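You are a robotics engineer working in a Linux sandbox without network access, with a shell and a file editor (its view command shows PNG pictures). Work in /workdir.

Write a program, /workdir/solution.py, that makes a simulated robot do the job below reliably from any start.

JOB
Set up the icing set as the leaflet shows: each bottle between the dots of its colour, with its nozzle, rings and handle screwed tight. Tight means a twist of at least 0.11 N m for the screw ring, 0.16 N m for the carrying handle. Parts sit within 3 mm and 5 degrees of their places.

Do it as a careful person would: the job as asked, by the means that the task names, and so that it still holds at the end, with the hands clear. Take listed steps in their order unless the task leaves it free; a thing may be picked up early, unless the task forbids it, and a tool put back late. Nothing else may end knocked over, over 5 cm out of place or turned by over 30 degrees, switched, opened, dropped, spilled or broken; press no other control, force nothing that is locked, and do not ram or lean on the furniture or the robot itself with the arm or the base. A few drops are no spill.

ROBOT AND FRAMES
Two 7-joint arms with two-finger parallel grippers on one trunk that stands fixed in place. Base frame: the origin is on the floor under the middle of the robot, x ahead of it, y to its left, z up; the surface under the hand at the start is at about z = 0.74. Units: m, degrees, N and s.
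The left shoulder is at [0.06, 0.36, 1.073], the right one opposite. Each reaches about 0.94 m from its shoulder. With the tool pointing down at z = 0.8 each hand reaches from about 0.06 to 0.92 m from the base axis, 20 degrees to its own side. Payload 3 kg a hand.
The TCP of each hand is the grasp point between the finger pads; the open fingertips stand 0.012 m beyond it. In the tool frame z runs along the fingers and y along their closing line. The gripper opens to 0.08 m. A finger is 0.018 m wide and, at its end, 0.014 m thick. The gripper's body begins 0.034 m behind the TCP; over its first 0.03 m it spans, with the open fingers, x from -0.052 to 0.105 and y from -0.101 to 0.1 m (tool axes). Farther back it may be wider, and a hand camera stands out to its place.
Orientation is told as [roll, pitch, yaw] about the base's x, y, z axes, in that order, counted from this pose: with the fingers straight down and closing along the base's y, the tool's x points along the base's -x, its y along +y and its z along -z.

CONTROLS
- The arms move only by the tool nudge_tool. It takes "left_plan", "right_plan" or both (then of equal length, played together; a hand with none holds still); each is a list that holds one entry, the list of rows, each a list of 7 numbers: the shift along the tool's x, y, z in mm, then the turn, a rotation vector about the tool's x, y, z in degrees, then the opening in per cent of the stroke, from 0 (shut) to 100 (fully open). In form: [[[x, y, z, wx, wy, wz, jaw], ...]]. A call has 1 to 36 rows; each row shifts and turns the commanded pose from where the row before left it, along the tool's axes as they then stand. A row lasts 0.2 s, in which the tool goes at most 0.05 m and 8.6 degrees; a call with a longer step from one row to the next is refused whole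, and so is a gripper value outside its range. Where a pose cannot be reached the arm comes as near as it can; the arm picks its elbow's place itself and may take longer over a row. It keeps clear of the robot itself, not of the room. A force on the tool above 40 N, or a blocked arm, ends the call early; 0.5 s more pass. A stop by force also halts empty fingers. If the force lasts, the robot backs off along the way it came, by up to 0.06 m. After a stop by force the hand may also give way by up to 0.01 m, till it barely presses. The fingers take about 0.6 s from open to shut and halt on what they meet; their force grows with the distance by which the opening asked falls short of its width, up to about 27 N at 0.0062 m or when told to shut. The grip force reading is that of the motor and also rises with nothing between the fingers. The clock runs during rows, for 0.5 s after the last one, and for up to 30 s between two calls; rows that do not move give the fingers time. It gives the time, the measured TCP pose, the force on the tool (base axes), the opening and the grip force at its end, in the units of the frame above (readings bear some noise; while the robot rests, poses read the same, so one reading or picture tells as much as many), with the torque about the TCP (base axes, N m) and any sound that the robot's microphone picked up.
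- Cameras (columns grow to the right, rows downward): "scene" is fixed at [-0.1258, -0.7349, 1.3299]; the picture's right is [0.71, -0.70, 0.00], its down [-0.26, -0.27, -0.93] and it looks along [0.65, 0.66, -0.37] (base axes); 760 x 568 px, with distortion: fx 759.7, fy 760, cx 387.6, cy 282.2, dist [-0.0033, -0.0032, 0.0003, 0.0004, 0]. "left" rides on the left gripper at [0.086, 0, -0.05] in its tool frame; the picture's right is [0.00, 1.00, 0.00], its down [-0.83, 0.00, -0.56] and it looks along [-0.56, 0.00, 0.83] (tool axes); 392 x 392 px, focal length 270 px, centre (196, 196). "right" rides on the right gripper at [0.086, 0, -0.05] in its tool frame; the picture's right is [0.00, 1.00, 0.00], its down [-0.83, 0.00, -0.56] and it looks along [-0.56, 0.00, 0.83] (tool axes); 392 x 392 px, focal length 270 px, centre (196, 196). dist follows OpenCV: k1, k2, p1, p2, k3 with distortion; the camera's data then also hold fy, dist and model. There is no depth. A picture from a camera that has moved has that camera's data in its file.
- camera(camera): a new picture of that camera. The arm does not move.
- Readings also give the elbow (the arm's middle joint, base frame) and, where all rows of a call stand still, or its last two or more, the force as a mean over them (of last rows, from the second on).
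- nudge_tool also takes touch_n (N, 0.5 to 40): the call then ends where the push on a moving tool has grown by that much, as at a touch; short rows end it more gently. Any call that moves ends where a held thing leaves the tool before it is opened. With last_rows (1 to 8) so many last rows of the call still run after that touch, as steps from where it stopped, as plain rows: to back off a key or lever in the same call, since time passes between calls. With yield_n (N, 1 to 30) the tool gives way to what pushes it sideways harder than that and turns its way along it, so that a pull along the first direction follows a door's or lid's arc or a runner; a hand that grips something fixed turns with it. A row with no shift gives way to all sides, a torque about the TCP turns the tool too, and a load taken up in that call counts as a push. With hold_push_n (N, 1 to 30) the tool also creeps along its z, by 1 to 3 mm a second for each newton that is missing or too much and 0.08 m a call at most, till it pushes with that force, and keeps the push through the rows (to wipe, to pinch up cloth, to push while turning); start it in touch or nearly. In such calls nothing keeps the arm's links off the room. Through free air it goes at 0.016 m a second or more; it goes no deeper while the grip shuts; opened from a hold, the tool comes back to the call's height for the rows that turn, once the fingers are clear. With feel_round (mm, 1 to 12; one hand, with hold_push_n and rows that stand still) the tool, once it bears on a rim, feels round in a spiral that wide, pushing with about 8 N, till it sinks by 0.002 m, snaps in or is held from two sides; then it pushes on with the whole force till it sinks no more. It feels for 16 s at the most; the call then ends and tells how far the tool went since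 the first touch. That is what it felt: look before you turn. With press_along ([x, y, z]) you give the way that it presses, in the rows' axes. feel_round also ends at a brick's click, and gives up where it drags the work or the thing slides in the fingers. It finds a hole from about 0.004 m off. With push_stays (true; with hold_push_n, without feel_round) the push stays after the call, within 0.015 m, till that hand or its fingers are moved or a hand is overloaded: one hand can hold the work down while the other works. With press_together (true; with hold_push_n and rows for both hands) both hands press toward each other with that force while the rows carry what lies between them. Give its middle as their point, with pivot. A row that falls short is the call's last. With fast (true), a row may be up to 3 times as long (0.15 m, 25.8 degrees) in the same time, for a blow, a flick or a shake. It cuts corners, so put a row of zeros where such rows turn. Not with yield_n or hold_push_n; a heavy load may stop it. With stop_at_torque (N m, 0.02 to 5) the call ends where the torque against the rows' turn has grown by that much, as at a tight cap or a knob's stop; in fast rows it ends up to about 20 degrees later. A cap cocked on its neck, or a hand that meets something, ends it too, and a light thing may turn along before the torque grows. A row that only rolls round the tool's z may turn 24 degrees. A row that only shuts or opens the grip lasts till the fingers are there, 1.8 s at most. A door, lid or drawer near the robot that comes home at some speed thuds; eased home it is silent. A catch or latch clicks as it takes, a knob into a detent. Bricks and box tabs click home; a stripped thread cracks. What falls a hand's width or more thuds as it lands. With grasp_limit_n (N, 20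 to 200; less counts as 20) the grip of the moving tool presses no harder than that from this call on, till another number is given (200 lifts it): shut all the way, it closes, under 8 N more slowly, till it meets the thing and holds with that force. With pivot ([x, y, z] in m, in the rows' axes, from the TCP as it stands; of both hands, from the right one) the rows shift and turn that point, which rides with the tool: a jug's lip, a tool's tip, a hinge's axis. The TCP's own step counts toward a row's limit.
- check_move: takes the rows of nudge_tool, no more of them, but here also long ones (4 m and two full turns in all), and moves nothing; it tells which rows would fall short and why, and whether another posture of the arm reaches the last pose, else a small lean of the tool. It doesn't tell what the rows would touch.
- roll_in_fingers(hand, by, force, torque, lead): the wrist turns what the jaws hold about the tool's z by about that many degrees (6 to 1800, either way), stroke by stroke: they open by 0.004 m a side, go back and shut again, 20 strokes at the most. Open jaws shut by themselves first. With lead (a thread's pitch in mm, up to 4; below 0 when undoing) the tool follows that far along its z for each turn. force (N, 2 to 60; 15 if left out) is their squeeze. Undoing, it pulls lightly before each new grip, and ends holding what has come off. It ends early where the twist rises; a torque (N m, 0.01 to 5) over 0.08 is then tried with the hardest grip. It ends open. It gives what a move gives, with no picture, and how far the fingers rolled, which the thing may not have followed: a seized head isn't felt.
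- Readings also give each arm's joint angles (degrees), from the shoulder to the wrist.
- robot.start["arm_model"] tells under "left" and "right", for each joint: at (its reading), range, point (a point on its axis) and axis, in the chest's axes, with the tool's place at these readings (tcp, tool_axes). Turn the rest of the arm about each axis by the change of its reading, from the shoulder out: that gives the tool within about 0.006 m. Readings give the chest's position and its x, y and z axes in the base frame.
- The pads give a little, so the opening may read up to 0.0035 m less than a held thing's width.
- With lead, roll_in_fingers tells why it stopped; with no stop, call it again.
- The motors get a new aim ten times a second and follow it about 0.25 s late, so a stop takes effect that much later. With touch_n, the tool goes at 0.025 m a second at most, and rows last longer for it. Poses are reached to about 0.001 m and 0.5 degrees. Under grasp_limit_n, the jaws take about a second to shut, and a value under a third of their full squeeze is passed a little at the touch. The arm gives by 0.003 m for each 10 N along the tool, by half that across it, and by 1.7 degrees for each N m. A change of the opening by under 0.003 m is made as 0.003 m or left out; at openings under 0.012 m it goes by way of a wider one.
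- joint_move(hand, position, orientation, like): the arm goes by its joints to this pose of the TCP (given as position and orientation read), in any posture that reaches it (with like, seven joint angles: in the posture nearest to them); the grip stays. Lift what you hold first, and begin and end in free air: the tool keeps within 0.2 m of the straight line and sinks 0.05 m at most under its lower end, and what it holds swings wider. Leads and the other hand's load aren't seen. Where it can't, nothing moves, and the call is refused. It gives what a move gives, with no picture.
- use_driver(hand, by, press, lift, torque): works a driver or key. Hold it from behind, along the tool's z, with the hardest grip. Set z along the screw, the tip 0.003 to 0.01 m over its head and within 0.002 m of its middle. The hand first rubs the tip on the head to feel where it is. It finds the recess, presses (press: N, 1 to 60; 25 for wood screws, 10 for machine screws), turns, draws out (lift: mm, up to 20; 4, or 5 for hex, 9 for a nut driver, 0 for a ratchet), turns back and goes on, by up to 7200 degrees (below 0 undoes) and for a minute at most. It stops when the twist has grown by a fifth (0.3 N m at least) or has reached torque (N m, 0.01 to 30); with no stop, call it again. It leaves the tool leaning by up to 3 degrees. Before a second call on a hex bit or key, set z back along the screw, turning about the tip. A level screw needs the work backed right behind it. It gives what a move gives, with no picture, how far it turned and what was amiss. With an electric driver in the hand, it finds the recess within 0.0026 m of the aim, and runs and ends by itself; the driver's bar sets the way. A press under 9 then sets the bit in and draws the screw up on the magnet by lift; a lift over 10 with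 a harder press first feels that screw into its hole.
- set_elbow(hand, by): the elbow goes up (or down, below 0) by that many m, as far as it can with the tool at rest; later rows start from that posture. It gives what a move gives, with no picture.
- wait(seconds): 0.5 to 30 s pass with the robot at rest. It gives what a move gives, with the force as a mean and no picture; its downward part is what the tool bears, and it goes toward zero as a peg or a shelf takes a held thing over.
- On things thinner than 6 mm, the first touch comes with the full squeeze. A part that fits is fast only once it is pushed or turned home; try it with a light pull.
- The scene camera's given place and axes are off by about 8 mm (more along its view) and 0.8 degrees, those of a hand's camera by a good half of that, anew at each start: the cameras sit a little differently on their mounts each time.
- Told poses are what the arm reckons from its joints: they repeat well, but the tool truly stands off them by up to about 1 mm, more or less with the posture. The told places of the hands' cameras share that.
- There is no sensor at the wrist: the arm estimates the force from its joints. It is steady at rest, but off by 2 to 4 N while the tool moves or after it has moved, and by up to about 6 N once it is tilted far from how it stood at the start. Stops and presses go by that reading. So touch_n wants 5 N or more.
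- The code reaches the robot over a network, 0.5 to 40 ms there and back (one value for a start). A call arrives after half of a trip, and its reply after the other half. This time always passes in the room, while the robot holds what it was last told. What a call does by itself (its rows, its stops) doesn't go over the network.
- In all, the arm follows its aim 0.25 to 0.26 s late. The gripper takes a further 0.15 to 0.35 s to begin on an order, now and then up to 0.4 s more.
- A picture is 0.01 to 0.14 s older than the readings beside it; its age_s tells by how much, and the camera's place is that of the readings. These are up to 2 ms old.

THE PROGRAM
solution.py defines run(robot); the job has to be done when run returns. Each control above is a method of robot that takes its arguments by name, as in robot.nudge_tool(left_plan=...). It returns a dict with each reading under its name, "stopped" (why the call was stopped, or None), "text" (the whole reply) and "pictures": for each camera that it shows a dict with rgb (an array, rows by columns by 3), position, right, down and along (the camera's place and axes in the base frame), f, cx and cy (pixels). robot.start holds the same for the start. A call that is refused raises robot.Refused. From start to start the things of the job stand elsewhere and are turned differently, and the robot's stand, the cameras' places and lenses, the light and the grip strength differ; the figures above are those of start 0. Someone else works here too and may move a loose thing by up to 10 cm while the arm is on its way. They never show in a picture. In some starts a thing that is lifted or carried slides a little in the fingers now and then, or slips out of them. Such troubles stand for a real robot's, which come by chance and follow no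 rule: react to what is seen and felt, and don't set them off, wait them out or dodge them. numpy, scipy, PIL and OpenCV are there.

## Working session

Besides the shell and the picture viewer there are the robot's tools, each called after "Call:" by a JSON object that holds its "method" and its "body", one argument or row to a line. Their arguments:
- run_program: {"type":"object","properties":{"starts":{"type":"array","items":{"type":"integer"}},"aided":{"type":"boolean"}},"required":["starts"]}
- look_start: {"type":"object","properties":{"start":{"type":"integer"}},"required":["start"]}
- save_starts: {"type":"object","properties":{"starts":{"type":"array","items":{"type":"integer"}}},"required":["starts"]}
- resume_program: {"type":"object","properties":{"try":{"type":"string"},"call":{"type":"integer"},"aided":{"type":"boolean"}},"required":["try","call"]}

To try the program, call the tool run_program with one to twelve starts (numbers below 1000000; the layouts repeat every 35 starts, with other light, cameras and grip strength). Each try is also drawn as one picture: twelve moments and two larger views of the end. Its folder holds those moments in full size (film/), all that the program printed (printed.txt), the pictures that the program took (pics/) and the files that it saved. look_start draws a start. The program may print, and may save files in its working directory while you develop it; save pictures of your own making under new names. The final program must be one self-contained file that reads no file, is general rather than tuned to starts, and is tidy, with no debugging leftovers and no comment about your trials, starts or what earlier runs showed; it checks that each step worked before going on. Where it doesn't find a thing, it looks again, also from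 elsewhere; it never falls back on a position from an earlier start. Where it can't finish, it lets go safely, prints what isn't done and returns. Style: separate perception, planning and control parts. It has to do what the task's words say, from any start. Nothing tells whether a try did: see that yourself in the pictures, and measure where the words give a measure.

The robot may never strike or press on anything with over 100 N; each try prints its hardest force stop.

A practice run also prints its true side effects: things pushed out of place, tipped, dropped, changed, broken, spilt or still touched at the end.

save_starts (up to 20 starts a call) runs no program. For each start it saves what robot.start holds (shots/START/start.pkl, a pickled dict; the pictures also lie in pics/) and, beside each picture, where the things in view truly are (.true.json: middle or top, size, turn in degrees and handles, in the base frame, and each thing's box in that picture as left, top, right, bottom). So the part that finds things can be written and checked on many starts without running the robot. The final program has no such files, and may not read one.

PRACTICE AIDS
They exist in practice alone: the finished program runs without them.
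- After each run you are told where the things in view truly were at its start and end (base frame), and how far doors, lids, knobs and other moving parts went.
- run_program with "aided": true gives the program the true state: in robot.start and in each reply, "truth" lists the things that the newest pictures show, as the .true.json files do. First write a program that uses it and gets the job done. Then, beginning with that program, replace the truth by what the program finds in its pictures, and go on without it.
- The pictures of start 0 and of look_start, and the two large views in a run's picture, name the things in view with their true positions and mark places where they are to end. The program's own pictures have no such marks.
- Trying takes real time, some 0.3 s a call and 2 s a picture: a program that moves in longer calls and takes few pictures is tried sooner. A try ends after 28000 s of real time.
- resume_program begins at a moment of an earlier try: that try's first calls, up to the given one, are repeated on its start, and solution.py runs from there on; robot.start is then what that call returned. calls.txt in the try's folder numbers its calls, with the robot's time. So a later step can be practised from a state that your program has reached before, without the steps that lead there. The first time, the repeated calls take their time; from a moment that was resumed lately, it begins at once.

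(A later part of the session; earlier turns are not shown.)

```bash
cd /workdir && cut -c1-250 runs/012_start1/log.txt | head -130
```

```text
   0.0 == survey
   2.6   #1 nudge r 10  [0.3404, -0.47, 1.0796] [0.0, -0.0, 0.0] F [1.5, 1.6, -0.6] op 0.0801 j [-8.0, -48.0, -12.0, 158.0, -10.0, 70.0, -12.0]  
   4.7   #2 nudge l 7  [0.577, 0.4407, 1.09] [-0.0, 20.0, -0.0] F [3.0, 0.1, 1.1] op 0.0801 j [-2.0, 7.0, -6.0, 104.0, -2.0, 89.0, -8.0]  
   4.7   #3 view 1 left
   6.8   #4 nudge l 7  [0.5767, 0.2402, 1.0903] [0.0, 20.0, 0.0] F [1.7, 0.1, -0.8] op 0.0801 j [8.0, 9.0, 3.0, 102.0, 3.0, 89.0, 11.0]  
   6.8   #5 view 2 left
   9.0   #6 nudge l 7  [0.5768, 0.0397, 1.0902] [0.0, 20.0, 0.0] F [1.0, 0.4, 0.6] op 0.0801 j [20.0, 22.0, 11.0, 84.0, 6.0, 92.0, 30.0]  
   9.0   #7 view 3 left
  11.9   #8 nudge l 7  [0.5238, 0.1981, 0.9452] [-0.0, 6.0, 24.0] F [0.4, -1.4, 0.9] op 0.0801 j [14.0, 3.0, 4.0, 134.0, 5.0, 47.0, 38.0]  
  11.9   #9 view 4 left
  14.7   #10 nudge l 11  [0.5331, 0.2441, 0.9456] [0.0, 6.0, -46.0] F [1.3, -1.5, -0.7] op 0.0801 j [11.0, 2.0, 4.0, 135.0, -4.0, 48.0, -29.0]  
  14.7   #11 view 5 left
  17.6   #12 nudge l 11  [0.5802, 0.251, 0.9458] [-0.0, 6.0, -116.0] F [-1.8, -0.5, 0.2] op 0.0801 j [7.0, 7.0, 6.0, 131.0, -10.0, 42.0, -96.0]  
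  17.6   #13 view 6 left
  17.6     calibrate ([0.4, 2.9, -3.4], [-0.23, -0.01, -0.32], [0.5668, 0.2147, 0.7407])
  22.3   #14 nudge l 17  [0.3393, 0.4695, 1.0802] [-0.0, -0.0, 0.0] F [-0.1, -2.6, 1.5] op 0.0801 j [-20.0, -47.0, -1.0, 158.0, -1.0, 69.0, -20.0]  
  24.9   #15 nudge r 10  [0.5775, -0.2796, 1.0903] [-0.0, 20.0, -0.0] F [-0.3, -0.2, 0.2] op 0.0801 j [6.0, 8.0, 2.0, 104.0, 2.0, 89.0, 8.0]  
  24.9   #16 view 7 right
  26.7   #17 nudge r 6  [0.5778, -0.1002, 1.0904] [0.0, 20.0, -0.0] F [0.1, 0.7, 0.4] op 0.0801 j [15.0, 17.0, 10.0, 92.0, 6.0, 90.0, 24.0]  
  26.7   #18 view 8 right
  29.6   #19 nudge r 11  [0.5254, 0.2084, 0.9462] [0.0, 6.0, 9.0] F [-1.0, -0.5, 1.9] op 0.0801 j [40.0, 45.0, 14.0, 70.0, -6.0, 70.0, 45.0]  
  29.6   #20 view 9 right
  32.4   #21 nudge r 11  [0.5589, 0.1737, 0.9466] [0.0, 6.0, 79.0] F [0.3, 1.7, 0.9] op 0.0801 j [33.0, 46.0, 22.0, 71.0, -19.0, 72.0, -22.0]  
  32.4   #22 view 10 right
  35.3   #23 nudge r 11  [0.6026, 0.1929, 0.947] [0.0, 6.0, 148.0] F [1.8, 1.4, -1.2] op 0.0801 j [30.0, 54.0, 30.0, 60.0, -31.0, 72.0, -90.0]  
  35.3   #24 view 11 right
  35.3     calibrate None
  39.6   #25 nudge r 17  [0.5336, 0.1888, 0.9474] [-0.0, 6.0, 39.0] F [-0.2, 0.3, -1.9] op 0.0801 j [38.0, 44.0, 16.0, 72.0, -11.0, 72.0, 16.0]  
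  39.6   #26 view 12 right
  42.6   #27 nudge r 11  [0.5796, 0.1749, 0.9463] [-0.0, 6.0, 108.0] F [-0.1, 0.1, -1.9] op 0.0801 j [32.0, 48.0, 24.0, 68.0, -24.0, 72.0, -51.0]  
  42.6   #28 view 13 right
  47.0   #29 nudge r 19  [0.5282, 0.2299, 0.9467] [-0.0, 6.0, -22.0] F [1.0, 0.5, -1.3] op 0.0801 j [44.0, 47.0, 10.0, 66.0, -2.0, 69.0, 73.0]  
  47.0   #30 view 14 right
  47.0     calibrate ([-0.3, -0.3, 15.7], [0.39, -0.47, -0.16], [0.567, 0.215, 0.7408])
  47.0     find rack [1, 2, 3, 4, 5, 6, 7, 8, 9, 10, 11, 12, 13, 14] 4.2s | 0.66 at [0.6774, -0.052, 0.7541] tilt 0.3 err [1.4, -1.0, 1.1] tilt 0 | 0.11 at [0.9539, -0.0113, 0.7531] tilt 0.0 err [277.9, 39.7, 0.1] tilt 0
  47.0     find pink bottle [1, 2, 3, 4, 5, 6, 7, 8, 9, 10, 11, 12, 13, 14] 2.8s | 0.84 at [0.6724, 0.405, 0.7904] tilt 0.5 err [0.4, 0.0, 1.4] tilt 0 yaw 1.7 | 0.25 at [0.6792, 0.4186, 0.762] tilt 93.5 err [7.2, 13.6, -27.0] tilt 0 yaw 30.1
  47.0     find green bottle [1, 2, 3, 4, 5, 6, 7, 8, 9, 10, 11, 12, 13, 14] 5.0s | 0.80 at [0.5016, 0.3821, 0.7906] tilt 0.4 err [0.6, 0.1, 1.6] tilt 0 yaw -0.7 | 0.22 at [0.4939, 0.388, 0.7605] tilt 89.1 err [-7.1, 6.0, -28.5] tilt 0 yaw 0.8
  47.0     find chocolate bottle [1, 2, 3, 4, 5, 6, 7, 8, 9, 10, 11, 12, 13, 14] 12.3s | 0.67 at [0.5101, 0.4656, 0.7893] tilt 0.1 err [0.1, -0.4, 0.3] tilt 0 yaw 0.6 | 0.24 at [0.7351, -0.1393, 0.7569] tilt 88.6 err [225.1, -605.3, -32.1] tilt 0 yaw
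  47.0     find ring [1, 2, 3, 4, 5, 6, 7, 8, 9, 10, 11, 12, 13, 14] 13.7s | 0.90 at [0.4757, -0.0181, 0.7474] tilt 0.0 err [0.7, -0.1, 0.4] tilt 0 | 0.88 at [0.5966, -0.0377, 0.7469] tilt 0.0 err [0.6, -0.7, -0.1] tilt 0
  47.0     find ring [1, 2, 3, 4, 5, 6, 7, 8, 9, 10, 11, 12, 13, 14] 13.9s | 0.88 at [0.5966, -0.0377, 0.7469] tilt 0.0 err [0.6, -0.7, -0.1] tilt 0 | 0.86 at [0.5688, 0.071, 0.7468] tilt 0.2 err [-0.2, -0.0, -0.2] tilt 0
  47.0     find ring [1, 2, 3, 4, 5, 6, 7, 8, 9, 10, 11, 12, 13, 14] 18.9s | 0.86 at [0.5688, 0.071, 0.7468] tilt 0.2 err [-0.2, -0.0, -0.2] tilt 0 | 0.62 at [0.9627, 0.5341, 0.755] tilt 89.3 err [393.7, 463.1, 8.0] tilt 0
  47.0     find handle [1, 2, 3, 4, 5, 6, 7, 8, 9, 10, 11, 12, 13, 14] 26.5s | 0.78 at [0.6755, -0.1346, 0.8247] tilt 0.1 err [0.5, -0.6, 0.7] tilt 0 | 0.21 at [0.5148, 0.4597, 0.8104] tilt 0.2 err [-160.2, 593.7, -13.6] tilt 0
  47.0     find gold nozzle [1, 2, 3, 4, 5, 6, 7, 8, 9, 10, 11, 12, 13, 14] 3.0s | 0.86 at [0.6789, 0.0334, 0.7686] tilt 0.1 err [0.9, -0.6, 1.6] tilt 0 | 0.64 at [0.6773, 0.0347, 0.7729] tilt 0.1 err [-0.7, 0.7, 5.9] tilt 0
  47.0     find blue nozzle [1, 2, 3, 4, 5, 6, 7, 8, 9, 10, 11, 12, 13, 14] 3.0s | 0.93 at [0.6779, -0.0219, 0.769] tilt 0.0 err [0.9, -0.9, 2.0] tilt 0 | 0.93 at [0.6779, -0.0219, 0.769] tilt 0.0 err [0.9, -0.9, 2.0] tilt 0
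  47.0     find silver nozzle [1, 2, 3, 4, 5, 6, 7, 8, 9, 10, 11, 12, 13, 14] 13.1s | 0.85 at [0.6768, -0.0769, 0.7688] tilt 0.0 err [0.8, -0.9, 1.8] tilt 0 | 0.85 at [0.6768, -0.0769, 0.7688] tilt 0.0 err [0.8, -0.9, 1.8] tilt 0
  47.0 == seat_bottle pink
  47.0     plan pink bottle 0.3s ('left', 'cost 0.92', {'height': 0.071, 'angle': 0, 'width': 0.0439, 'opening': 0.057}, [0.672, 0.405, 0.812], [0.53, 0.47, 33.37, 71.12], [0.622, 0.22, 0.822], [0.49, 0.0, 31.35, 70.54])
  47.0     plan pink bottle 0.2s ('left', 'cost 0.92', {'height': 0.071, 'angle': 0, 'width': 0.0439, 'opening': 0.057}, [0.672, 0.405, 0.812], [0.53, 0.47, 33.37, 71.12], [0.622, 0.22, 0.822], [0.49, 0.0, 31.35, 70.54])
  81.6   #31 nudge r 20  [0.3401, -0.47, 1.0798] [0.0, 0.0, 0.0] F [-1.7, 0.9, -0.7] op 0.0801 j [5.0, -51.0, -23.0, 157.0, -18.0, 72.0, -5.0]  
  85.2   #32 nudge l 11  [0.671, 0.404, 0.9125] [1.0, 0.0, -68.0] F [1.3, -0.2, 1.9] op 0.0569 j [-6.0, 22.0, 2.0, 114.0, -2.0, 44.0, -70.0]  
  85.2   #33 view 15 left
  85.2     refit blue nozzle [15] sup 0.84 seen 1.00 moved [-0.6, -0.7, 0.1] at [0.6773, -0.0226, 0.7691] tilt 0.0 err [0.3, -1.6, 2.1] tilt 0
  85.2     refit pink bottle [15] sup 0.90 seen 1.00 moved [-0.4, -0.5, -0.1] at [0.6721, 0.4048, 0.7903] tilt 0.2 err [0.1, -0.2, 1.3] tilt 0 yaw 1.1
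  85.2 -- grasp pink bottle
  86.6   #34 nudge l 3  [0.6719, 0.4047, 0.8523] [0.0, -0.0, -68.0] F [1.3, -1.6, 1.6] op 0.0569 j [-6.0, 29.0, 2.0, 114.0, -2.0, 38.0, -71.0]  
  90.1   #35 nudge l 14 {'touch_n': 12} [0.6716, 0.4048, 0.8117] [0.0, -0.0, -68.0] F [-0.3, -0.2, 1.1] op 0.0569 j [-6.0, 33.0, 2.0, 113.0, -2.0, 34.0, -71.0]  
  91.7   #36 nudge l 1  [0.6715, 0.4048, 0.8116] [0.0, -0.0, -68.0] F [-0.2, -0.1, 1.1] op 0.0437 j [-6.0, 33.0, 2.0, 113.0, -2.0, 34.0, -71.0]  
  93.6   #37 nudge l 3  [0.6723, 0.4041, 0.8405] [0.0, -0.0, -68.0] F [0.2, -1.3, 0.2] op 0.0437 j [-6.0, 30.0, 2.0, 113.0, -2.0, 37.0, -71.0]  
  93.6 -- insert
  96.6   #38 nudge l 12  [0.6216, 0.2198, 0.8863] [-0.0, -0.0, -85.0] F [0.3, 1.1, -2.0] op 0.0437 j [4.0, 20.0, 10.0, 121.0, -5.0, 39.0, -67.0]  
  96.6   #39 view 16 left
  96.6     TRUE pink icing bottle [0.621, 0.22, 0.864] yaw -85.0 tilt 0 was [0.672, 0.405, 0.789]
  96.6     held pink bottle 16 sup 0.82 base moved [-0.1, 0.0, -0.3] turn [0.3, -0.4, 0.4] at [0.6218, 0.2199, 0.8653] tilt 0.8 err [0.8, -0.1, 1.3] tilt 0 yaw 0.1
  96.6     caddy None
  96.6 PRINT Setback: the caddy's dots were not where they had been
  96.6 -- recover
  96.6 == set_down
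 101.0   #40 nudge l 17  [0.44, -0.1603, 0.8393] [0.0, 0.0, -90.0] F [2.5, 0.7, -1.5] op 0.0437 j [38.0, 36.0, 17.0, 105.0, -16.0, 42.0, -26.0]  
 101.0   #41 view 17 left
 101.0     TRUE pink icing bottle [0.44, -0.16, 0.817] yaw -90.0 tilt 0 was [0.621, 0.22, 0.864]
 101.0     held pink bottle 17 sup 0.82 base moved [0.0, 0.1, -0.8] turn [-0.0, -0.2, 0.1] at [0.4404, -0.1598, 0.8191] tilt 0.2 err [0.4, 0.2, 2.1] tilt 0 yaw -0.1
 102.3   #42 nudge l 3  [0.4399, -0.1606, 0.8217] [0.0, 0.0, -90.0] F [2.8, 1.3, -0.9] op 0.0437 j [39.0, 38.0, 16.0, 105.0, -16.0, 40.0, -25.0]  
 104.1   #43 nudge l 7 {'touch_n': 6} [0.4404, -0.161, 0.8116] [0.0, 0.0, -90.0] F [2.3, 0.4, 1.3] op 0.0437 j [39.0, 39.0, 16.0, 104.0, -17.0, 39.0, -25.0] STOP stopped in row 6 (left hand): the force on the tool changed by as much as was asked; the
 105.2   #44 nudge l 1  [0.4396, -0.1604, 0.8118] [0.0, 0.0, -90.0] F [2.1, 0.2, 1.4] op 0.0577 j [39.0, 39.0, 16.0, 105.0, -17.0, 39.0, -25.0]  
 106.5   #45 nudge l 4  [0.4392, -0.1616, 0.9118] [0.0, 1.0, -90.0] F [0.7, -1.8, 0.3] op 0.0577 j [37.0, 29.0, 19.0, 104.0, -13.0, 50.0, -27.0]  
 106.5 == seat_bottle pink
 106.5     plan pink bottle 0.3s ('left', 'cost 0.79', {'height': 0.071, 'angle': 0, 'width': 0.0439, 'opening': 0.057}, [0.441, -0.161, 0.811], [0.56, -0.0, 37.43, 36.18], [0.622, 0.22, 0.822], [0.49, 0.0, 31.35, 70.54])
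 106.5     plan pink bottle 0.5s ('left', 'cost 0.79', {'height': 0.071, 'angle': 0, 'width': 0.0439, 'opening': 0.057}, [0.441, -0.161, 0.811], [0.56, -0.0, 37.43, 36.18], [0.622, 0.22, 0.822], [0.49, 0.0, 31.35, 70.54])
 107.8   #46 nudge l 1  [0.4406, -0.1615, 0.9106] [-0.0, 0.0, -90.0] F [0.3, -1.4, 0.9] op 0.0577 j [36.0, 29.0, 20.0, 104.0, -12.0, 49.0, -28.0]  
 107.8   #47 view 18 left
 107.8     TRUE pink icing bottle [0.439, -0.16, 0.789] yaw -90.0 tilt 0 was [0.44, -0.16, 0.817]
 107.8     refit pink bottle [18] sup 0.88 seen 1.00 moved [-1.7, 1.0, 1.1] at [0.4391, -0.1598, 0.7902] tilt 0.0 err [0.1, 0.2, 1.2] tilt 0 yaw -0.1
 107.8 -- grasp pink bottle
 109.1   #48 nudge l 3  [0.4384, -0.1591, 0.8518] [-0.0, 0.0, -90.0] F [2.0, -0.2, 1.2] op 0.0577 j [37.0, 34.0, 18.0, 106.0, -15.0, 43.0, -27.0]  
 112.4   #49 nudge l 14 {'touch_n': 12} [0.4392, -0.16, 0.8115] [-0.0, 0.0, -90.0] F [3.5, -0.2, 1.0] op 0.0577 j [38.0, 39.0, 17.0, 105.0, -17.0, 39.0, -26.0]  
 114.0   #50 nudge l 1  [0.4388, -0.1597, 0.8117] [0.0, 0.0, -90.0] F [3.9, -0.5, 1.6] op 0.0437 j [38.0, 39.0, 17.0, 105.0, -17.0, 38.0, -26.0]  
 115.2   #51 nudge l 3  [0.4389, -0.1592, 0.841] [0.0, 0.0, -90.0] F [1.8, -2.4, -2.9] op 0.0437 j [37.0, 35.0, 18.0, 106.0, -16.0, 41.0, -26.0]  
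 115.2 -- insert
 119.2   #52 nudge l 17  [0.6212, 0.22, 0.8855] [0.0, 0.0, -84.0] F [0.3, -1.2, -1.2] op 0.0437 j [2.0, 21.0, 12.0, 121.0, -7.0, 39.0, -66.0]  
 119.2   #53 view 19 left
 119.2     TRUE pink icing bottle [0.621, 0.22, 0.863] yaw -84.0 tilt 0 was [0.439, -0.16, 0.789]
 119.2     held pink bottle 19 sup 0.82 base moved [-0.3, 0.4, -0.4] turn [0.1, -0.5, 0.1] at [0.6217, 0.2202, 0.8644] tilt 0.4 err [0.7, 0.2, 1.4] tilt 0 yaw -0.5
 119.2     caddy ([-0.1, -0.5, -0.2], [0.5667, 0.2142, 0.7405])
 120.5   #54 nudge l 3  [0.6205, 0.2197, 0.8503] [0.0, 0.0, -84.0] F [1.3, -0.8, -0.3] op 0.0437 j [2.0, 25.0, 11.0, 121.0, -9.0, 34.0, -64.0]  
 122.0   #55 nudge l 12 {'touch_n': 6} [0.6213, 0.2192, 0.8452] [0.0, 0.0, -84.0] F [2.7, -1.6, 0.2] op 0.0437 j [3.0, 25.0, 11.0, 121.0, -9.0, 34.0, -64.0] STOP stopped in row 4 (left hand): the force on the tool changed by as much as was asked; the
 125.5   #56 nudge l 4 {'hold_push_n': 8, 'feel_round': 4, 'press_along': [-0.001745328365898309, -0.006981249664896758, 0.9999741076557991]} [0.6224, 0.2201, 0.8219] [-0.0, 0.0, -85.0] F [2.7, -1.8, -0.9] op 0.0437 j [3.0, 28.0, 11.0, 120.0, -10.0, 
 126.6   #57 nudge l 1  [0.6224, 0.2201, 0.822] [-0.0, 0.0, -85.0] F [1.8, -1.5, 1.8] op 0.0567 j [3.0, 28.0, 11.0, 120.0, -10.0, 32.0, -64.0]  
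 128.0   #58 nudge l 4  [0.6221, 0.2198, 0.9217] [-0.0, 0.0, -85.0] F [1.1, 2.1, -0.9] op 0.0567 j [0.0, 17.0, 14.0, 120.0, -6.0, 44.0, -67.0]  
 128.0   #59 view 20 left
 128.0     TRUE pink icing bottle [0.622, 0.22, 0.799] yaw -85.0 tilt 0 was [0.621, 0.22, 0.863]
 128.0     refit pink bottle [20] sup 0.86 seen 1.00 moved [0.5, 0.9, 0.2] at [0.622, 0.2201, 0.7998] tilt 0.2 err [-0.0, 0.1, 0.8] tilt 0 yaw 1.0
 128.0 == seat_bottle green
 128.0     plan green bottle 0.2s ('left', 'cost 1.99', {'height': 0.071, 'angle': 8, 'width': 0.0439, 'opening': 0.057}, [0.502, 0.382, 0.812], [0.38, 11.17, 28.31, 27.82], [0.535, 0.259, 0.821], [0.42, 10.04, 32.22, 33.11])
 128.0     plan green bottle 0.2s ('left', 'cost 1.99', {'height': 0.071, 'angle': 8, 'width': 0.0439, 'opening': 0.057}, [0.502, 0.382, 0.812], [0.38, 11.17, 28.31, 27.82], [0.535, 0.259, 0.821], [0.42, 10.04, 32.22, 33.11])
 130.8   #60 nudge l 9  [0.5128, 0.3735, 0.9111] [-0.0, 8.0, -36.0] F [0.1, -1.9, 2.0] op 0.0567 j [-4.0, 2.0, 4.0, 141.0, -7.0, 44.0, -31.0]  
 130.8   #61 view 21 left
 130.8     refit chocolate bottle [21] sup 0.81 seen 1.00 moved [0.1, 0.4, 0.3] at [0.5103, 0.4659, 0.7896] tilt 0.4 err [0.3, -0.1, 0.6] tilt 0 yaw 0.1
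 130.8     refit green bottle [21] sup 0.87 seen 1.00 moved [0.3, -0.6, -1.0] at [0.5018, 0.3816, 0.7896] tilt 0.2 err [0.8, -0.4, 0.6] tilt 0 yaw 0.5
 130.8 -- grasp green bottle
 132.1   #62 nudge l 3  [0.5066, 0.3781, 0.8513] [0.0, 8.0, -35.0] F [0.1, -1.8, 0.1] op 0.0567 j [-4.0, 10.0, 3.0, 143.0, -10.0, 34.0, -28.0]  
 135.4   #63 nudge l 14 {'touch_n': 12} [0.5021, 0.3813, 0.8108] [0.0, 8.0, -34.0] F [0.8, -0.9, 0.2] op 0.0567 j [-4.0, 16.0, 2.0, 143.0, -12.0, 28.0, -26.0]  
 137.0   #64 nudge l 1  [0.502, 0.3813, 0.8109] [0.0, 8.0, -34.0] F [0.8, -0.6, 0.3] op 0.0437 j [-4.0, 16.0, 2.0, 143.0, -12.0, 28.0, -26.0]  
 138.2   #65 nudge l 3  [0.5018, 0.381, 0.8412] [0.0, 8.0, -34.0] F [0.0, -1.2, -0.8] op 0.0437 j [-4.0, 11.0, 2.0, 144.0, -10.0, 32.0, -27.0]  
 138.2 -- insert
 140.6   #66 nudge l 9  [0.5358, 0.2585, 0.8851] [-0.0, 8.0, -54.0] F [-0.1, 1.9, -1.6] op 0.0437 j [3.0, 10.0, 10.0, 135.0, -11.0, 41.0, -33.0]  
 140.6   #67 view 22 left
 140.6     TRUE green icing bottle [0.535, 0.259, 0.863] yaw -145.0 tilt 0 was [0.501, 0.382, 0.789]
 140.6     held green bottle 22 sup 0.79 base moved [0.0, -0.0, -0.9] turn [0.1, -0.6, 0.1] at [0.5354, 0.259, 0.8647] tilt 0.5 err [0.4, 0.0, 1.7] tilt 0 yaw 0.2
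 140.6     caddy ([0.3, 0.6, -0.3], [0.5669, 0.2148, 0.7402])
 141.9   #68 nudge l 3  [0.5351, 0.2592, 0.8499] [0.0, 8.0, -54.0] F [0.8, -0.5, -1.2] op 0.0437 j [4.0, 15.0, 9.0, 136.0, -14.0, 37.0, -30.0]  
 143.3   #69 nudge l 12 {'touch_n': 6} [0.5357, 0.2591, 0.8443] [0.0, 8.0, -54.0] F [-0.1, -0.5, 0.1] op 0.0437 j [4.0, 16.0, 9.0, 135.0, -14.0, 36.0, -30.0] STOP stopped in row 4 (left hand): the force on the tool changed by as much as was asked; th
 147.2   #70 nudge l 4 {'hold_push_n': 8, 'feel_round': 4, 'press_along': [-0.1478094111296106, -0.005178451289263197, 0.9890023061771709]} [0.5359, 0.2604, 0.8207] [0.0, 8.0, -54.0] F [1.3, -1.2, 0.4] op 0.0437 j [4.0, 19.0, 8.0, 135.0, -15.0, 33.0,
 148.2   #71 nudge l 1  [0.5359, 0.2604, 0.8208] [0.0, 8.0, -54.0] F [1.5, -1.4, 0.5] op 0.0567 j [4.0, 19.0, 8.0, 135.0, -15.0, 33.0, -29.0]  
 149.5   #72 nudge l 4  [0.5447, 0.2486, 0.9194] [0.0, 8.0, -54.0] F [1.0, 0.3, -0.5] op 0.0567 j [3.0, 8.0, 11.0, 132.0, -9.0, 47.0, -33.0]  
 149.5   #73 view 23 left
 149.5     TRUE green icing bottle [0.535, 0.261, 0.799] yaw -145.0 tilt 0 was [0.535, 0.259, 0.863]
 149.5     refit green bottle [23] sup 0.85 seen 1.00 moved [0.6, 1.2, 1.0] at [0.5358, 0.2608, 0.8003] tilt 0.1 err [0.8, -0.2, 1.3] tilt 0 yaw 0.6
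 149.5 == seat_bottle chocolate
 149.5     plan chocolate bottle 0.3s ('left', 'cost 2.23', {'height': 0.071, 'angle': 8, 'width': 0.0439, 'opening': 0.057}, [0.51, 0.466, 0.812], [0.41, -5.63, 30.98, -18.44], [0.544, 0.165, 0.821], [0.44, 17.8, 27.07, 76.1])
 149.5     plan chocolate bottle 0.3s ('left', 'cost 2.23', {'height': 0.071, 'angle': 8, 'width': 0.0439, 'opening': 0.057}, [0.51, 0.466, 0.812], [0.41, -5.63, 30.98, -18.44], [0.544, 0.165, 0.821], [0.44, 17.8, 27.07, 76.1])
```

```bash
cd /workdir && cut -c1-230 runs/012_start1/log.txt | sed -n '130,290p' | grep -v "^ *[0-9.]*   #[0-9]* view" | sed -e 's/ j \[[^]]*\]//' | cut -c1-200
```

```text
 149.5     plan chocolate bottle 0.3s ('left', 'cost 2.23', {'height': 0.071, 'angle': 8, 'width': 0.0439, 'opening': 0.057}, [0.51, 0.466, 0.812], [0.41, -5.63, 30.98, -18.44], [0.544, 0.165, 0.821],
 153.5   #74 nudge l 14  [0.5226, 0.4745, 0.9104] [0.0, 8.0, 37.0] F [2.7, -0.5, 0.5] op 0.0567  
 153.5     refit chocolate bottle [24] sup 0.83 seen 1.00 moved [-0.9, 0.8, -0.1] at [0.5096, 0.4665, 0.7895] tilt 0.7 err [-0.4, 0.5, 0.5] tilt 0 yaw -0.6
 153.5 -- grasp chocolate bottle
 154.8   #76 nudge l 3  [0.5134, 0.4694, 0.8506] [1.0, 8.0, 37.0] F [2.7, -0.1, 0.3] op 0.0567  
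 158.1   #77 nudge l 14 {'touch_n': 12} [0.5096, 0.4665, 0.8121] [1.0, 8.0, 37.0] F [2.7, 0.5, 2.3] op 0.0567  
 159.8   #78 nudge l 1  [0.5098, 0.4663, 0.8123] [1.0, 8.0, 37.0] F [2.4, 0.7, 2.0] op 0.0437  
 160.9   #79 nudge l 3  [0.5098, 0.4665, 0.8417] [1.0, 8.0, 37.0] F [0.1, 1.7, -2.7] op 0.0437  
 160.9 -- insert
 168.7   #80 nudge l 35  [0.5431, 0.1652, 0.8872] [0.0, 8.0, -114.0] F [-0.7, -1.2, -1.4] op 0.0437  
 168.7     TRUE chocolate icing bottle [0.543, 0.165, 0.864] yaw 156.0 tilt 1 was [0.51, 0.466, 0.789]
 168.7     held chocolate bottle 25 sup 0.75 base moved [-0.6, -0.8, -1.3] turn [0.8, -0.2, -0.0] at [0.5427, 0.1646, 0.8656] tilt 0.9 err [-0.3, -0.4, 1.6] tilt 1 yaw -0.3
 168.7     caddy None
 168.7 PRINT Setback: the caddy's dots were not where they had been
 168.7 -- recover
 168.7 == set_down
 172.4   #82 nudge l 14  [0.4393, -0.1595, 0.8405] [1.0, 8.0, -90.0] F [0.0, 0.0, -0.9] op 0.0437  
 172.4     TRUE chocolate icing bottle [0.439, -0.159, 0.817] yaw 180.0 tilt 0 was [0.543, 0.165, 0.864]
 172.4     held chocolate bottle 26 sup 0.74 base moved [-0.2, -0.2, 0.4] turn [0.2, -0.1, -0.1] at [0.4394, -0.16, 0.8185] tilt 0.1 err [0.4, -1.0, 1.5] tilt 0 yaw -0.4
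 173.7   #84 nudge l 3  [0.4394, -0.1591, 0.8232] [1.0, 8.0, -90.0] F [0.1, -1.9, -0.9] op 0.0437  
 175.6   #85 nudge l 7 {'touch_n': 6} [0.4398, -0.159, 0.8122] [1.0, 8.0, -90.0] F [-0.9, -2.3, 0.9] op 0.0437 STOP stopped in row 7 (left hand): the force on the tool changed by as m
 176.6   #86 nudge l 1  [0.4398, -0.159, 0.8122] [1.0, 8.0, -90.0] F [-1.2, -2.4, 1.2] op 0.0577  
 177.9   #87 nudge l 4  [0.4377, -0.1739, 0.9109] [1.0, 8.0, -90.0] F [1.6, -1.5, -0.2] op 0.0577  
 177.9 == seat_bottle chocolate
 177.9     plan chocolate bottle 0.8s ('right', 'cost 1.54', {'height': 0.071, 'angle': 0, 'width': 0.0439, 'opening': 0.057}, [0.44, -0.16, 0.811], [0.35, 0.0, 16.72, -62.18], [0.544, 0.165, 0.821], 
 177.9     plan chocolate bottle 0.9s ('right', 'cost 1.54', {'height': 0.071, 'angle': 0, 'width': 0.0439, 'opening': 0.057}, [0.44, -0.16, 0.811], [0.35, 0.0, 16.72, -62.18], [0.544, 0.165, 0.821], 
 183.3   #88 nudge l 19  [0.3382, 0.4704, 1.0788] [-0.0, -0.0, -0.0] F [0.5, -1.9, 1.1] op 0.0577  
 186.7   #89 nudge r 14  [0.4397, -0.1591, 0.9107] [0.0, -0.0, 90.0] F [-1.9, 2.0, -0.6] op 0.0569  
 186.7     TRUE chocolate icing bottle [0.44, -0.159, 0.789] yaw -180.0 tilt 0 was [0.439, -0.159, 0.817]
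 186.7     refit white ring [27] sup 0.91 seen 1.00 moved [-0.2, -0.3, -0.2] at [0.4755, -0.0184, 0.7472] tilt 0.0 err [0.5, -0.4, 0.2] tilt 0
 186.7     refit white ring [27] sup 0.93 seen 1.00 moved [0.2, 0.0, -0.1] at [0.5967, -0.0376, 0.7468] tilt 0.0 err [0.7, -0.6, -0.2] tilt 0
 186.7     refit chocolate bottle [27] sup 0.88 seen 1.00 moved [-0.2, 1.1, -0.0] at [0.4396, -0.1586, 0.7891] tilt 0.1 err [-0.4, 0.4, 0.1] tilt 0 yaw -0.1
 186.7 -- grasp chocolate bottle
 187.9   #91 nudge r 3  [0.4396, -0.1583, 0.8507] [0.0, -0.0, 90.0] F [0.5, 1.8, -1.4] op 0.0569  
 191.3   #92 nudge r 14 {'touch_n': 12} [0.4398, -0.1587, 0.8112] [0.0, -0.0, 90.0] F [-0.7, 1.0, -0.8] op 0.0569  
 192.9   #93 nudge r 1  [0.4397, -0.1587, 0.8112] [0.0, -0.0, 90.0] F [-0.9, 0.9, -0.9] op 0.0437  
 194.1   #94 nudge r 3  [0.4387, -0.1592, 0.8415] [0.0, -0.0, 90.0] F [-0.1, 2.0, -2.1] op 0.0437  
 194.1 -- insert
 197.5   #95 nudge r 14  [0.543, 0.1651, 0.885] [0.0, -0.0, 65.0] F [0.5, 0.6, -1.1] op 0.0437  
 197.5     TRUE chocolate icing bottle [0.543, 0.165, 0.863] yaw 156.0 tilt 0 was [0.44, -0.159, 0.789]
 197.5     held chocolate bottle 28 sup 0.83 base moved [-0.3, 0.1, -1.0] turn [-0.1, 0.2, 0.1] at [0.5433, 0.1656, 0.8639] tilt 0.0 err [0.3, 0.6, 0.9] tilt 0 yaw -0.5
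 197.5     caddy ([0.4, 0.2, -0.4], [0.5673, 0.215, 0.7398])
 198.8   #97 nudge r 3  [0.5436, 0.1648, 0.8501] [0.0, -0.0, 65.0] F [-1.1, 1.9, -1.3] op 0.0437  
 200.2   #98 nudge r 12 {'touch_n': 6} [0.5434, 0.165, 0.844] [0.0, -0.0, 65.0] F [-2.2, 0.1, 0.6] op 0.0437 STOP stopped in row 4 (right hand): the force on the tool changed by as mu
 204.0   #99 nudge r 4 {'hold_push_n': 8, 'feel_round': 4, 'press_along': [0.003490651415223732, 0.0, 0.9999939076577905]} [0.5434, 0.165, 0.821] [0.0, -0.0, 65.0] F [0.0, 0.6, -1.2] op 0.0437 j [60.0
 205.1   #100 nudge r 1  [0.5434, 0.1651, 0.821] [0.0, -0.0, 65.0] F [0.1, 0.9, -1.1] op 0.0567  
 206.4   #101 nudge r 4  [0.5433, 0.1645, 0.9211] [0.0, -0.0, 65.0] F [0.9, -0.8, 0.8] op 0.0567  
 206.4     TRUE chocolate icing bottle [0.543, 0.165, 0.799] yaw 156.0 tilt 0 was [0.543, 0.165, 0.863]
 206.4     refit chocolate bottle [29] sup 0.84 seen 1.00 moved [-1.0, -0.1, -0.7] at [0.5433, 0.165, 0.7983] tilt 0.1 err [0.3, -0.0, -0.7] tilt 0 yaw 0.1
 206.4 == seat_nozzle pink
 206.4     plan gold nozzle 16.5s ('left', 'cost 2.34', {'height': 0.0225, 'angle': 0, 'width': 0.0164, 'opening': 0.034}, [0.679, 0.033, 0.771], [0.62, 0.01, 41.3, 41.4], [0.622, 0.22, 0.864], [0.49,
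 206.4     plan gold nozzle 12.4s ('left', 'cost 2.34', {'height': 0.0225, 'angle': 0, 'width': 0.0164, 'opening': 0.034}, [0.679, 0.033, 0.771], [0.62, 0.01, 41.3, 41.4], [0.622, 0.22, 0.864], [0.49,
 235.4   #103 nudge r 19  [0.3394, -0.4697, 1.0803] [0.0, 0.0, 0.0] F [-0.6, 0.8, 0.0] op 0.0567  
 239.5   #104 nudge l 17  [0.6782, 0.0331, 0.8715] [0.0, -0.0, -69.0] F [0.1, -1.7, 1.3] op 0.0499  
 239.5     refit white ring [30] sup 0.83 seen 1.00 moved [0.0, 0.0, 0.2] at [0.5967, -0.0376, 0.747] tilt 0.1 err [0.7, -0.6, -0.0] tilt 0
 239.5     refit blue nozzle [30] sup 0.83 seen 1.00 moved [0.6, 0.6, 0.1] at [0.6779, -0.022, 0.7692] tilt 0.0 err [0.9, -1.0, 2.2] tilt 0
 239.5     refit silver nozzle [30] sup 0.34 seen 1.00 moved [-0.1, -0.3, 0.0] at [0.6767, -0.0772, 0.7689] tilt 0.0 err [0.7, -1.2, 1.9] tilt 0
 239.5     find silver nozzle [30] 1.0s | 0.34 at [0.6768, -0.0778, 0.7684] tilt 0.0 err [0.8, -1.8, 1.4] tilt 0 | 0.34 at [0.6768, -0.0777, 0.7684] tilt 0.0 err [0.8, -1.7, 1.4] tilt 0
 239.5     refit gold nozzle [30] sup 0.87 seen 1.00 moved [0.2, -0.2, -0.2] at [0.679, 0.0333, 0.7684] tilt 0.1 err [1.0, -0.7, 1.4] tilt 0
 239.5 -- grasp gold nozzle
 241.8   #106 nudge l 3  [0.6786, 0.033, 0.811] [0.0, -0.0, -70.0] F [-0.5, -1.4, 1.2] op 0.0338  
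 245.2   #107 nudge l 14 {'touch_n': 12} [0.6788, 0.0333, 0.7707] [-0.0, 0.0, -69.0] F [-0.2, 0.8, -0.2] op 0.0338  
 246.3   #108 nudge l 1  [0.6789, 0.0332, 0.7708] [0.0, 0.0, -69.0] F [-0.4, 0.8, -0.7] op 0.0161  
 247.4   #109 nudge l 3  [0.6788, 0.0334, 0.8004] [-0.0, 0.0, -69.0] F [0.1, -1.8, 0.4] op 0.0161  
 247.4 -- insert
 250.9   #110 nudge l 14  [0.6218, 0.2194, 0.8945] [0.0, 0.0, -50.0] F [1.5, -2.6, 1.2] op 0.0161  
 250.9     TRUE gold round nozzle [0.621, 0.219, 0.891] yaw -72.0 tilt 0 was [0.678, 0.034, 0.767]
 250.9     held gold nozzle 31 sup 0.72 base moved [-1.2, -0.2, -0.8] turn [0.0, -2.2, 0.0] at [0.622, 0.219, 0.8928] tilt 2.3 err [1.0, -0.0, 1.8] tilt 0
 250.9     refit pink bottle [31] sup 0.84 seen 1.00 moved [0.2, -0.4, -0.2] at [0.6222, 0.2196, 0.7996] tilt 0.2 err [0.2, -0.4, 0.6] tilt 0 yaw 0.2
 252.2   #112 nudge l 3  [0.6213, 0.2196, 0.8754] [0.0, 2.0, -50.0] F [1.7, -1.3, 1.3] op 0.0161  
 254.1   #113 nudge l 6 {'touch_n': 6} [0.6218, 0.2198, 0.8645] [0.0, 2.0, -50.0] F [0.7, -2.5, 0.6] op 0.0161 STOP stopped in row 6 (left hand): the force on the tool changed by as m
 255.3   #114 nudge l 1  [0.6218, 0.2198, 0.8645] [0.0, 2.0, -50.0] F [0.9, -2.6, 0.4] op 0.0341  
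 256.6   #115 nudge l 4  [0.6238, 0.217, 0.965] [0.0, 2.0, -50.0] F [3.1, -1.5, 0.6] op 0.0341  
 256.6     TRUE gold round nozzle [0.621, 0.22, 0.861] yaw -71.0 tilt 0 was [0.621, 0.219, 0.891]
 256.6     refit pink bottle [32] sup 0.85 seen 1.00 moved [0.6, -0.3, -0.5] at [0.6225, 0.2194, 0.7992] tilt 0.3 err [0.5, -0.6, 0.2] tilt 0 yaw -2.0
 256.6     refit gold nozzle [32] sup 0.95 seen 1.00 moved [0.2, -0.4, -1.5] at [0.6225, 0.2189, 0.86] tilt 0.0 err [1.5, -1.1, -1.0] tilt 0
 256.6 == seat_nozzle green
 256.6     plan blue nozzle 17.2s ('left', 'cost 2.45', {'height': 0.0225, 'angle': 0, 'width': 0.0164, 'opening': 0.034}, [0.678, -0.022, 0.771], [0.65, -0.01, 45.73, 47.76], [0.536, 0.261, 0.865], [
 256.6     plan blue nozzle 19.8s ('left', 'cost 2.45', {'height': 0.0225, 'angle': 0, 'width': 0.0164, 'opening': 0.034}, [0.678, -0.022, 0.771], [0.65, -0.01, 45.73, 47.76], [0.536, 0.261, 0.865], [
 287.4   #117 nudge l 8  [0.6771, -0.0215, 0.8701] [0.0, 0.0, -80.0] F [-0.6, 0.2, 1.3] op 0.0502  
 287.4     refit white ring [33] sup 0.93 seen 1.00 moved [-0.2, 0.2, 0.5] at [0.5966, -0.0375, 0.7475] tilt 0.1 err [0.6, -0.5, 0.5] tilt 0
 287.4     refit silver nozzle [33] sup 0.16 seen 1.00 moved [-0.4, -0.4, -0.1] at [0.6764, -0.0772, 0.7688] tilt 0.0 err [0.4, -1.2, 1.8] tilt 0
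 287.4     find silver nozzle [33] 2.8s | 0.65 at [0.6735, -0.1547, 0.7479] tilt 105.7 err [-2.5, -78.7, -19.1] tilt 0 | 0.21 at [0.6772, 0.03, 0.7686] tilt 0.0 err [1.2, 106.0, 1.6] tilt 0
 287.4     refit blue nozzle [33] sup 0.82 seen 1.00 moved [-0.3, -0.1, 0.1] at [0.6776, -0.0221, 0.7693] tilt 0.0 err [0.6, -1.1, 2.3] tilt 0
 287.4 -- grasp blue nozzle
 290.1   #119 nudge l 3  [0.6768, -0.0222, 0.8107] [0.0, 0.0, -80.0] F [1.3, -0.4, 1.9] op 0.0341  
 294.1   #120 nudge l 14 {'touch_n': 12} [0.6768, -0.0227, 0.7716] [0.0, 0.0, -80.0] F [0.2, 0.4, 2.7] op 0.0341  
 295.3   #121 nudge l 1  [0.6769, -0.0227, 0.7718] [0.0, 0.0, -80.0] F [0.3, 0.6, 2.9] op 0.0164  
 296.4   #122 nudge l 3  [0.6765, -0.023, 0.802] [0.0, 0.0, -80.0] F [0.9, -0.2, -2.6] op 0.0164  
 296.4 -- insert
 300.7   #123 nudge l 18  [0.5357, 0.2606, 0.8931] [-0.0, 0.0, -60.0] F [2.1, -1.4, 0.7] op 0.0161  
 300.7     TRUE blue leaf nozzle [0.535, 0.261, 0.889] yaw -73.0 tilt 1 was [0.677, -0.021, 0.767]
 300.7     held blue nozzle 34 sup 0.49 base moved [-0.5, -0.0, -0.3] turn [-0.1, -0.4, 0.0] at [0.5356, 0.2607, 0.8909] tilt 0.6 err [0.6, -0.3, 1.9] tilt 1
 300.7     refit green bottle [34] sup 0.83 seen 0.94 moved [-0.7, -0.1, -0.4] at [0.5352, 0.2607, 0.7999] tilt 0.2 err [0.2, -0.3, 0.9] tilt 0 yaw 0.8
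 302.1   #125 nudge l 3  [0.535, 0.2611, 0.8759] [-0.0, 1.0, -60.0] F [1.1, -2.6, 2.3] op 0.0161  
 303.8   #126 nudge l 6 {'touch_n': 6} [0.5352, 0.2608, 0.8656] [-0.0, 1.0, -60.0] F [1.3, -1.3, 1.3] op 0.0161 STOP stopped in row 6 (left hand): the force on the tool changed by as m
 304.9   #127 nudge l 1  [0.5351, 0.2607, 0.8655] [0.0, 1.0, -60.0] F [1.4, -1.0, 1.6] op 0.0343  
 306.3   #128 nudge l 4  [0.536, 0.26, 0.9656] [0.0, 1.0, -60.0] F [-0.6, 0.3, 0.2] op 0.0343  
 306.3     TRUE blue leaf nozzle [0.535, 0.262, 0.861] yaw -73.0 tilt 0 was [0.535, 0.261, 0.889]
 306.3     refit green bottle [35] sup 0.78 seen 1.00 moved [-0.7, 0.2, -0.2] at [0.5346, 0.2609, 0.7996] tilt 0.2 err [-0.4, -0.1, 0.6] tilt 0 yaw 0.5
 306.3     refit blue nozzle [35] sup 0.81 seen 1.00 moved [0.0, 0.1, 0.0] at [0.5347, 0.261, 0.862] tilt 0.0 err [-0.3, -1.0, 1.0] tilt 0
 306.3 == seat_nozzle chocolate
 306.3     plan silver nozzle 0.0s None
 306.3     plan silver nozzle 0.0s None
 306.3     plan silver nozzle 0.0s None
 306.3 -- relay handle
 306.3     plan handle 2.0s ('right', 'cost 0.81', {'height': 0.131, 'angle': 0, 'width': 0.0307, 'opening': 0.05}, [0.675, -0.135, 0.886], [0.57, -0.13, 45.99, -48.96], [0.4, 0.08, 0.871], [0.47, -0.
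 310.5   #130 nudge l 10  [0.3395, 0.4698, 1.0788] [0.0, -0.0, 0.0] F [1.6, -1.6, 0.3] op 0.0343  
 313.9   #131 nudge r 14  [0.6745, -0.1338, 0.9846] [0.0, 0.0, 69.0] F [-1.4, 0.5, 0.3] op 0.0499  
 313.9     refit white ring [36] sup 0.92 seen 1.00 moved [0.2, -0.3, -0.1] at [0.5968, -0.0378, 0.7474] tilt 0.1 err [0.8, -0.8, 0.4] tilt 0
 313.9     refit white ring [36] sup 0.92 seen 1.00 moved [0.6, 0.5, -0.0] at [0.5694, 0.0714, 0.7468] tilt 0.2 err [0.4, 0.4, -0.2] tilt 0
 313.9     refit silver nozzle [36] sup 0.10 seen 1.00 moved [-0.1, -1.3, -1.6] at [0.6731, -0.1561, 0.7468] tilt 104.3 err [-2.9, -80.1, -20.2] tilt 0
 313.9     find silver nozzle [36] 1.4s | 0.44 at [0.6833, -0.0252, 0.7622] tilt 104.7 err [7.3, 50.8, -4.8] tilt 0 | 0.29 at [0.6724, -0.0809, 0.7684] tilt 0.0 err [-3.6, -4.9, 1.4] tilt 0
 313.9     refit chocolate handle [36] sup 0.88 seen 1.00 moved [-0.3, 0.9, -1.6] at [0.6751, -0.1338, 0.8232] tilt 0.1 err [0.1, 0.2, -0.8] tilt 0
 313.9 -- grasp handle
 316.1   #133 nudge r 3  [0.6749, -0.1328, 0.9233] [0.0, 0.0, 69.0] F [-0.7, 2.0, -0.5] op 0.0499  
 319.4   #134 nudge r 14 {'touch_n': 12} [0.6748, -0.1335, 0.8841] [0.0, 0.0, 69.0] F [0.9, 1.1, 1.6] op 0.0499  
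 320.6   #135 nudge r 1  [0.6746, -0.1333, 0.8841] [0.0, 0.0, 69.0] F [0.9, 1.3, 1.5] op 0.0307  
 321.7   #136 nudge r 3  [0.6744, -0.1329, 0.9148] [0.0, 0.0, 69.0] F [0.9, 3.0, -2.7] op 0.0307  
 321.7 == set_down
 325.6   #137 nudge r 16  [0.3994, 0.08, 0.9] [0.0, 0.0, 100.0] F [-0.9, 0.9, -1.6] op 0.0307  
 325.6     TRUE carrying handle [0.4, 0.079, 0.84] yaw -61.0 tilt 0 was [0.675, -0.134, 0.824]
 325.6     held handle 37 sup 0.88 base moved [0.5, -0.6, -1.1] turn [0.2, 0.1, -0.2] at [0.3999, 0.0795, 0.8402] tilt 0.3 err [-0.1, 0.5, 0.2] tilt 0
 326.9   #139 nudge r 3  [0.3995, 0.0801, 0.8816] [0.0, 0.0, 100.0] F [0.0, 1.7, -1.0] op 0.0307  
 328.5   #140 nudge r 6 {'touch_n': 6} [0.3992, 0.0802, 0.8699] [0.0, 0.0, 100.0] F [0.0, 0.3, 0.9] op 0.0307 STOP stopped in row 6 (right hand): the force on the tool changed by as 
 329.7   #141 nudge r 1  [0.3992, 0.0802, 0.8699] [0.0, 0.0, 100.0] F [0.0, 0.4, 1.0] op 0.0499  
 331.0   #142 nudge r 4  [0.3998, 0.081, 0.9704] [0.0, 0.0, 100.0] F [-1.8, -0.5, 1.1] op 0.0499  
 331.0     plan silver nozzle 0.0s None
 331.0     plan silver nozzle 0.0s None
 331.0     plan silver nozzle 0.0s None
 331.0 -- relay silver nozzle
 331.0     plan silver nozzle 0.0s None
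 331.0     plan silver nozzle 0.0s None
 331.0 PRINT Setback: no way was found to take the silver nozzle
 331.0 -- recover
 331.0 == seat_nozzle chocolate
 331.0     plan silver nozzle 0.0s None
 331.0     plan silver nozzle 0.0s None
 331.0     plan silver nozzle 0.0s None
 331.0 -- relay silver nozzle
 331.0     plan silver nozzle 0.0s None
 331.0     plan silver nozzle 0.0s None
 331.0 PRINT Setback: no way was found to take the silver nozzle
 331.0 -- recover
 331.0 == seat_nozzle chocolate
 331.0     plan silver nozzle 0.0s None
 331.0     plan silver nozzle 0.0s None
```

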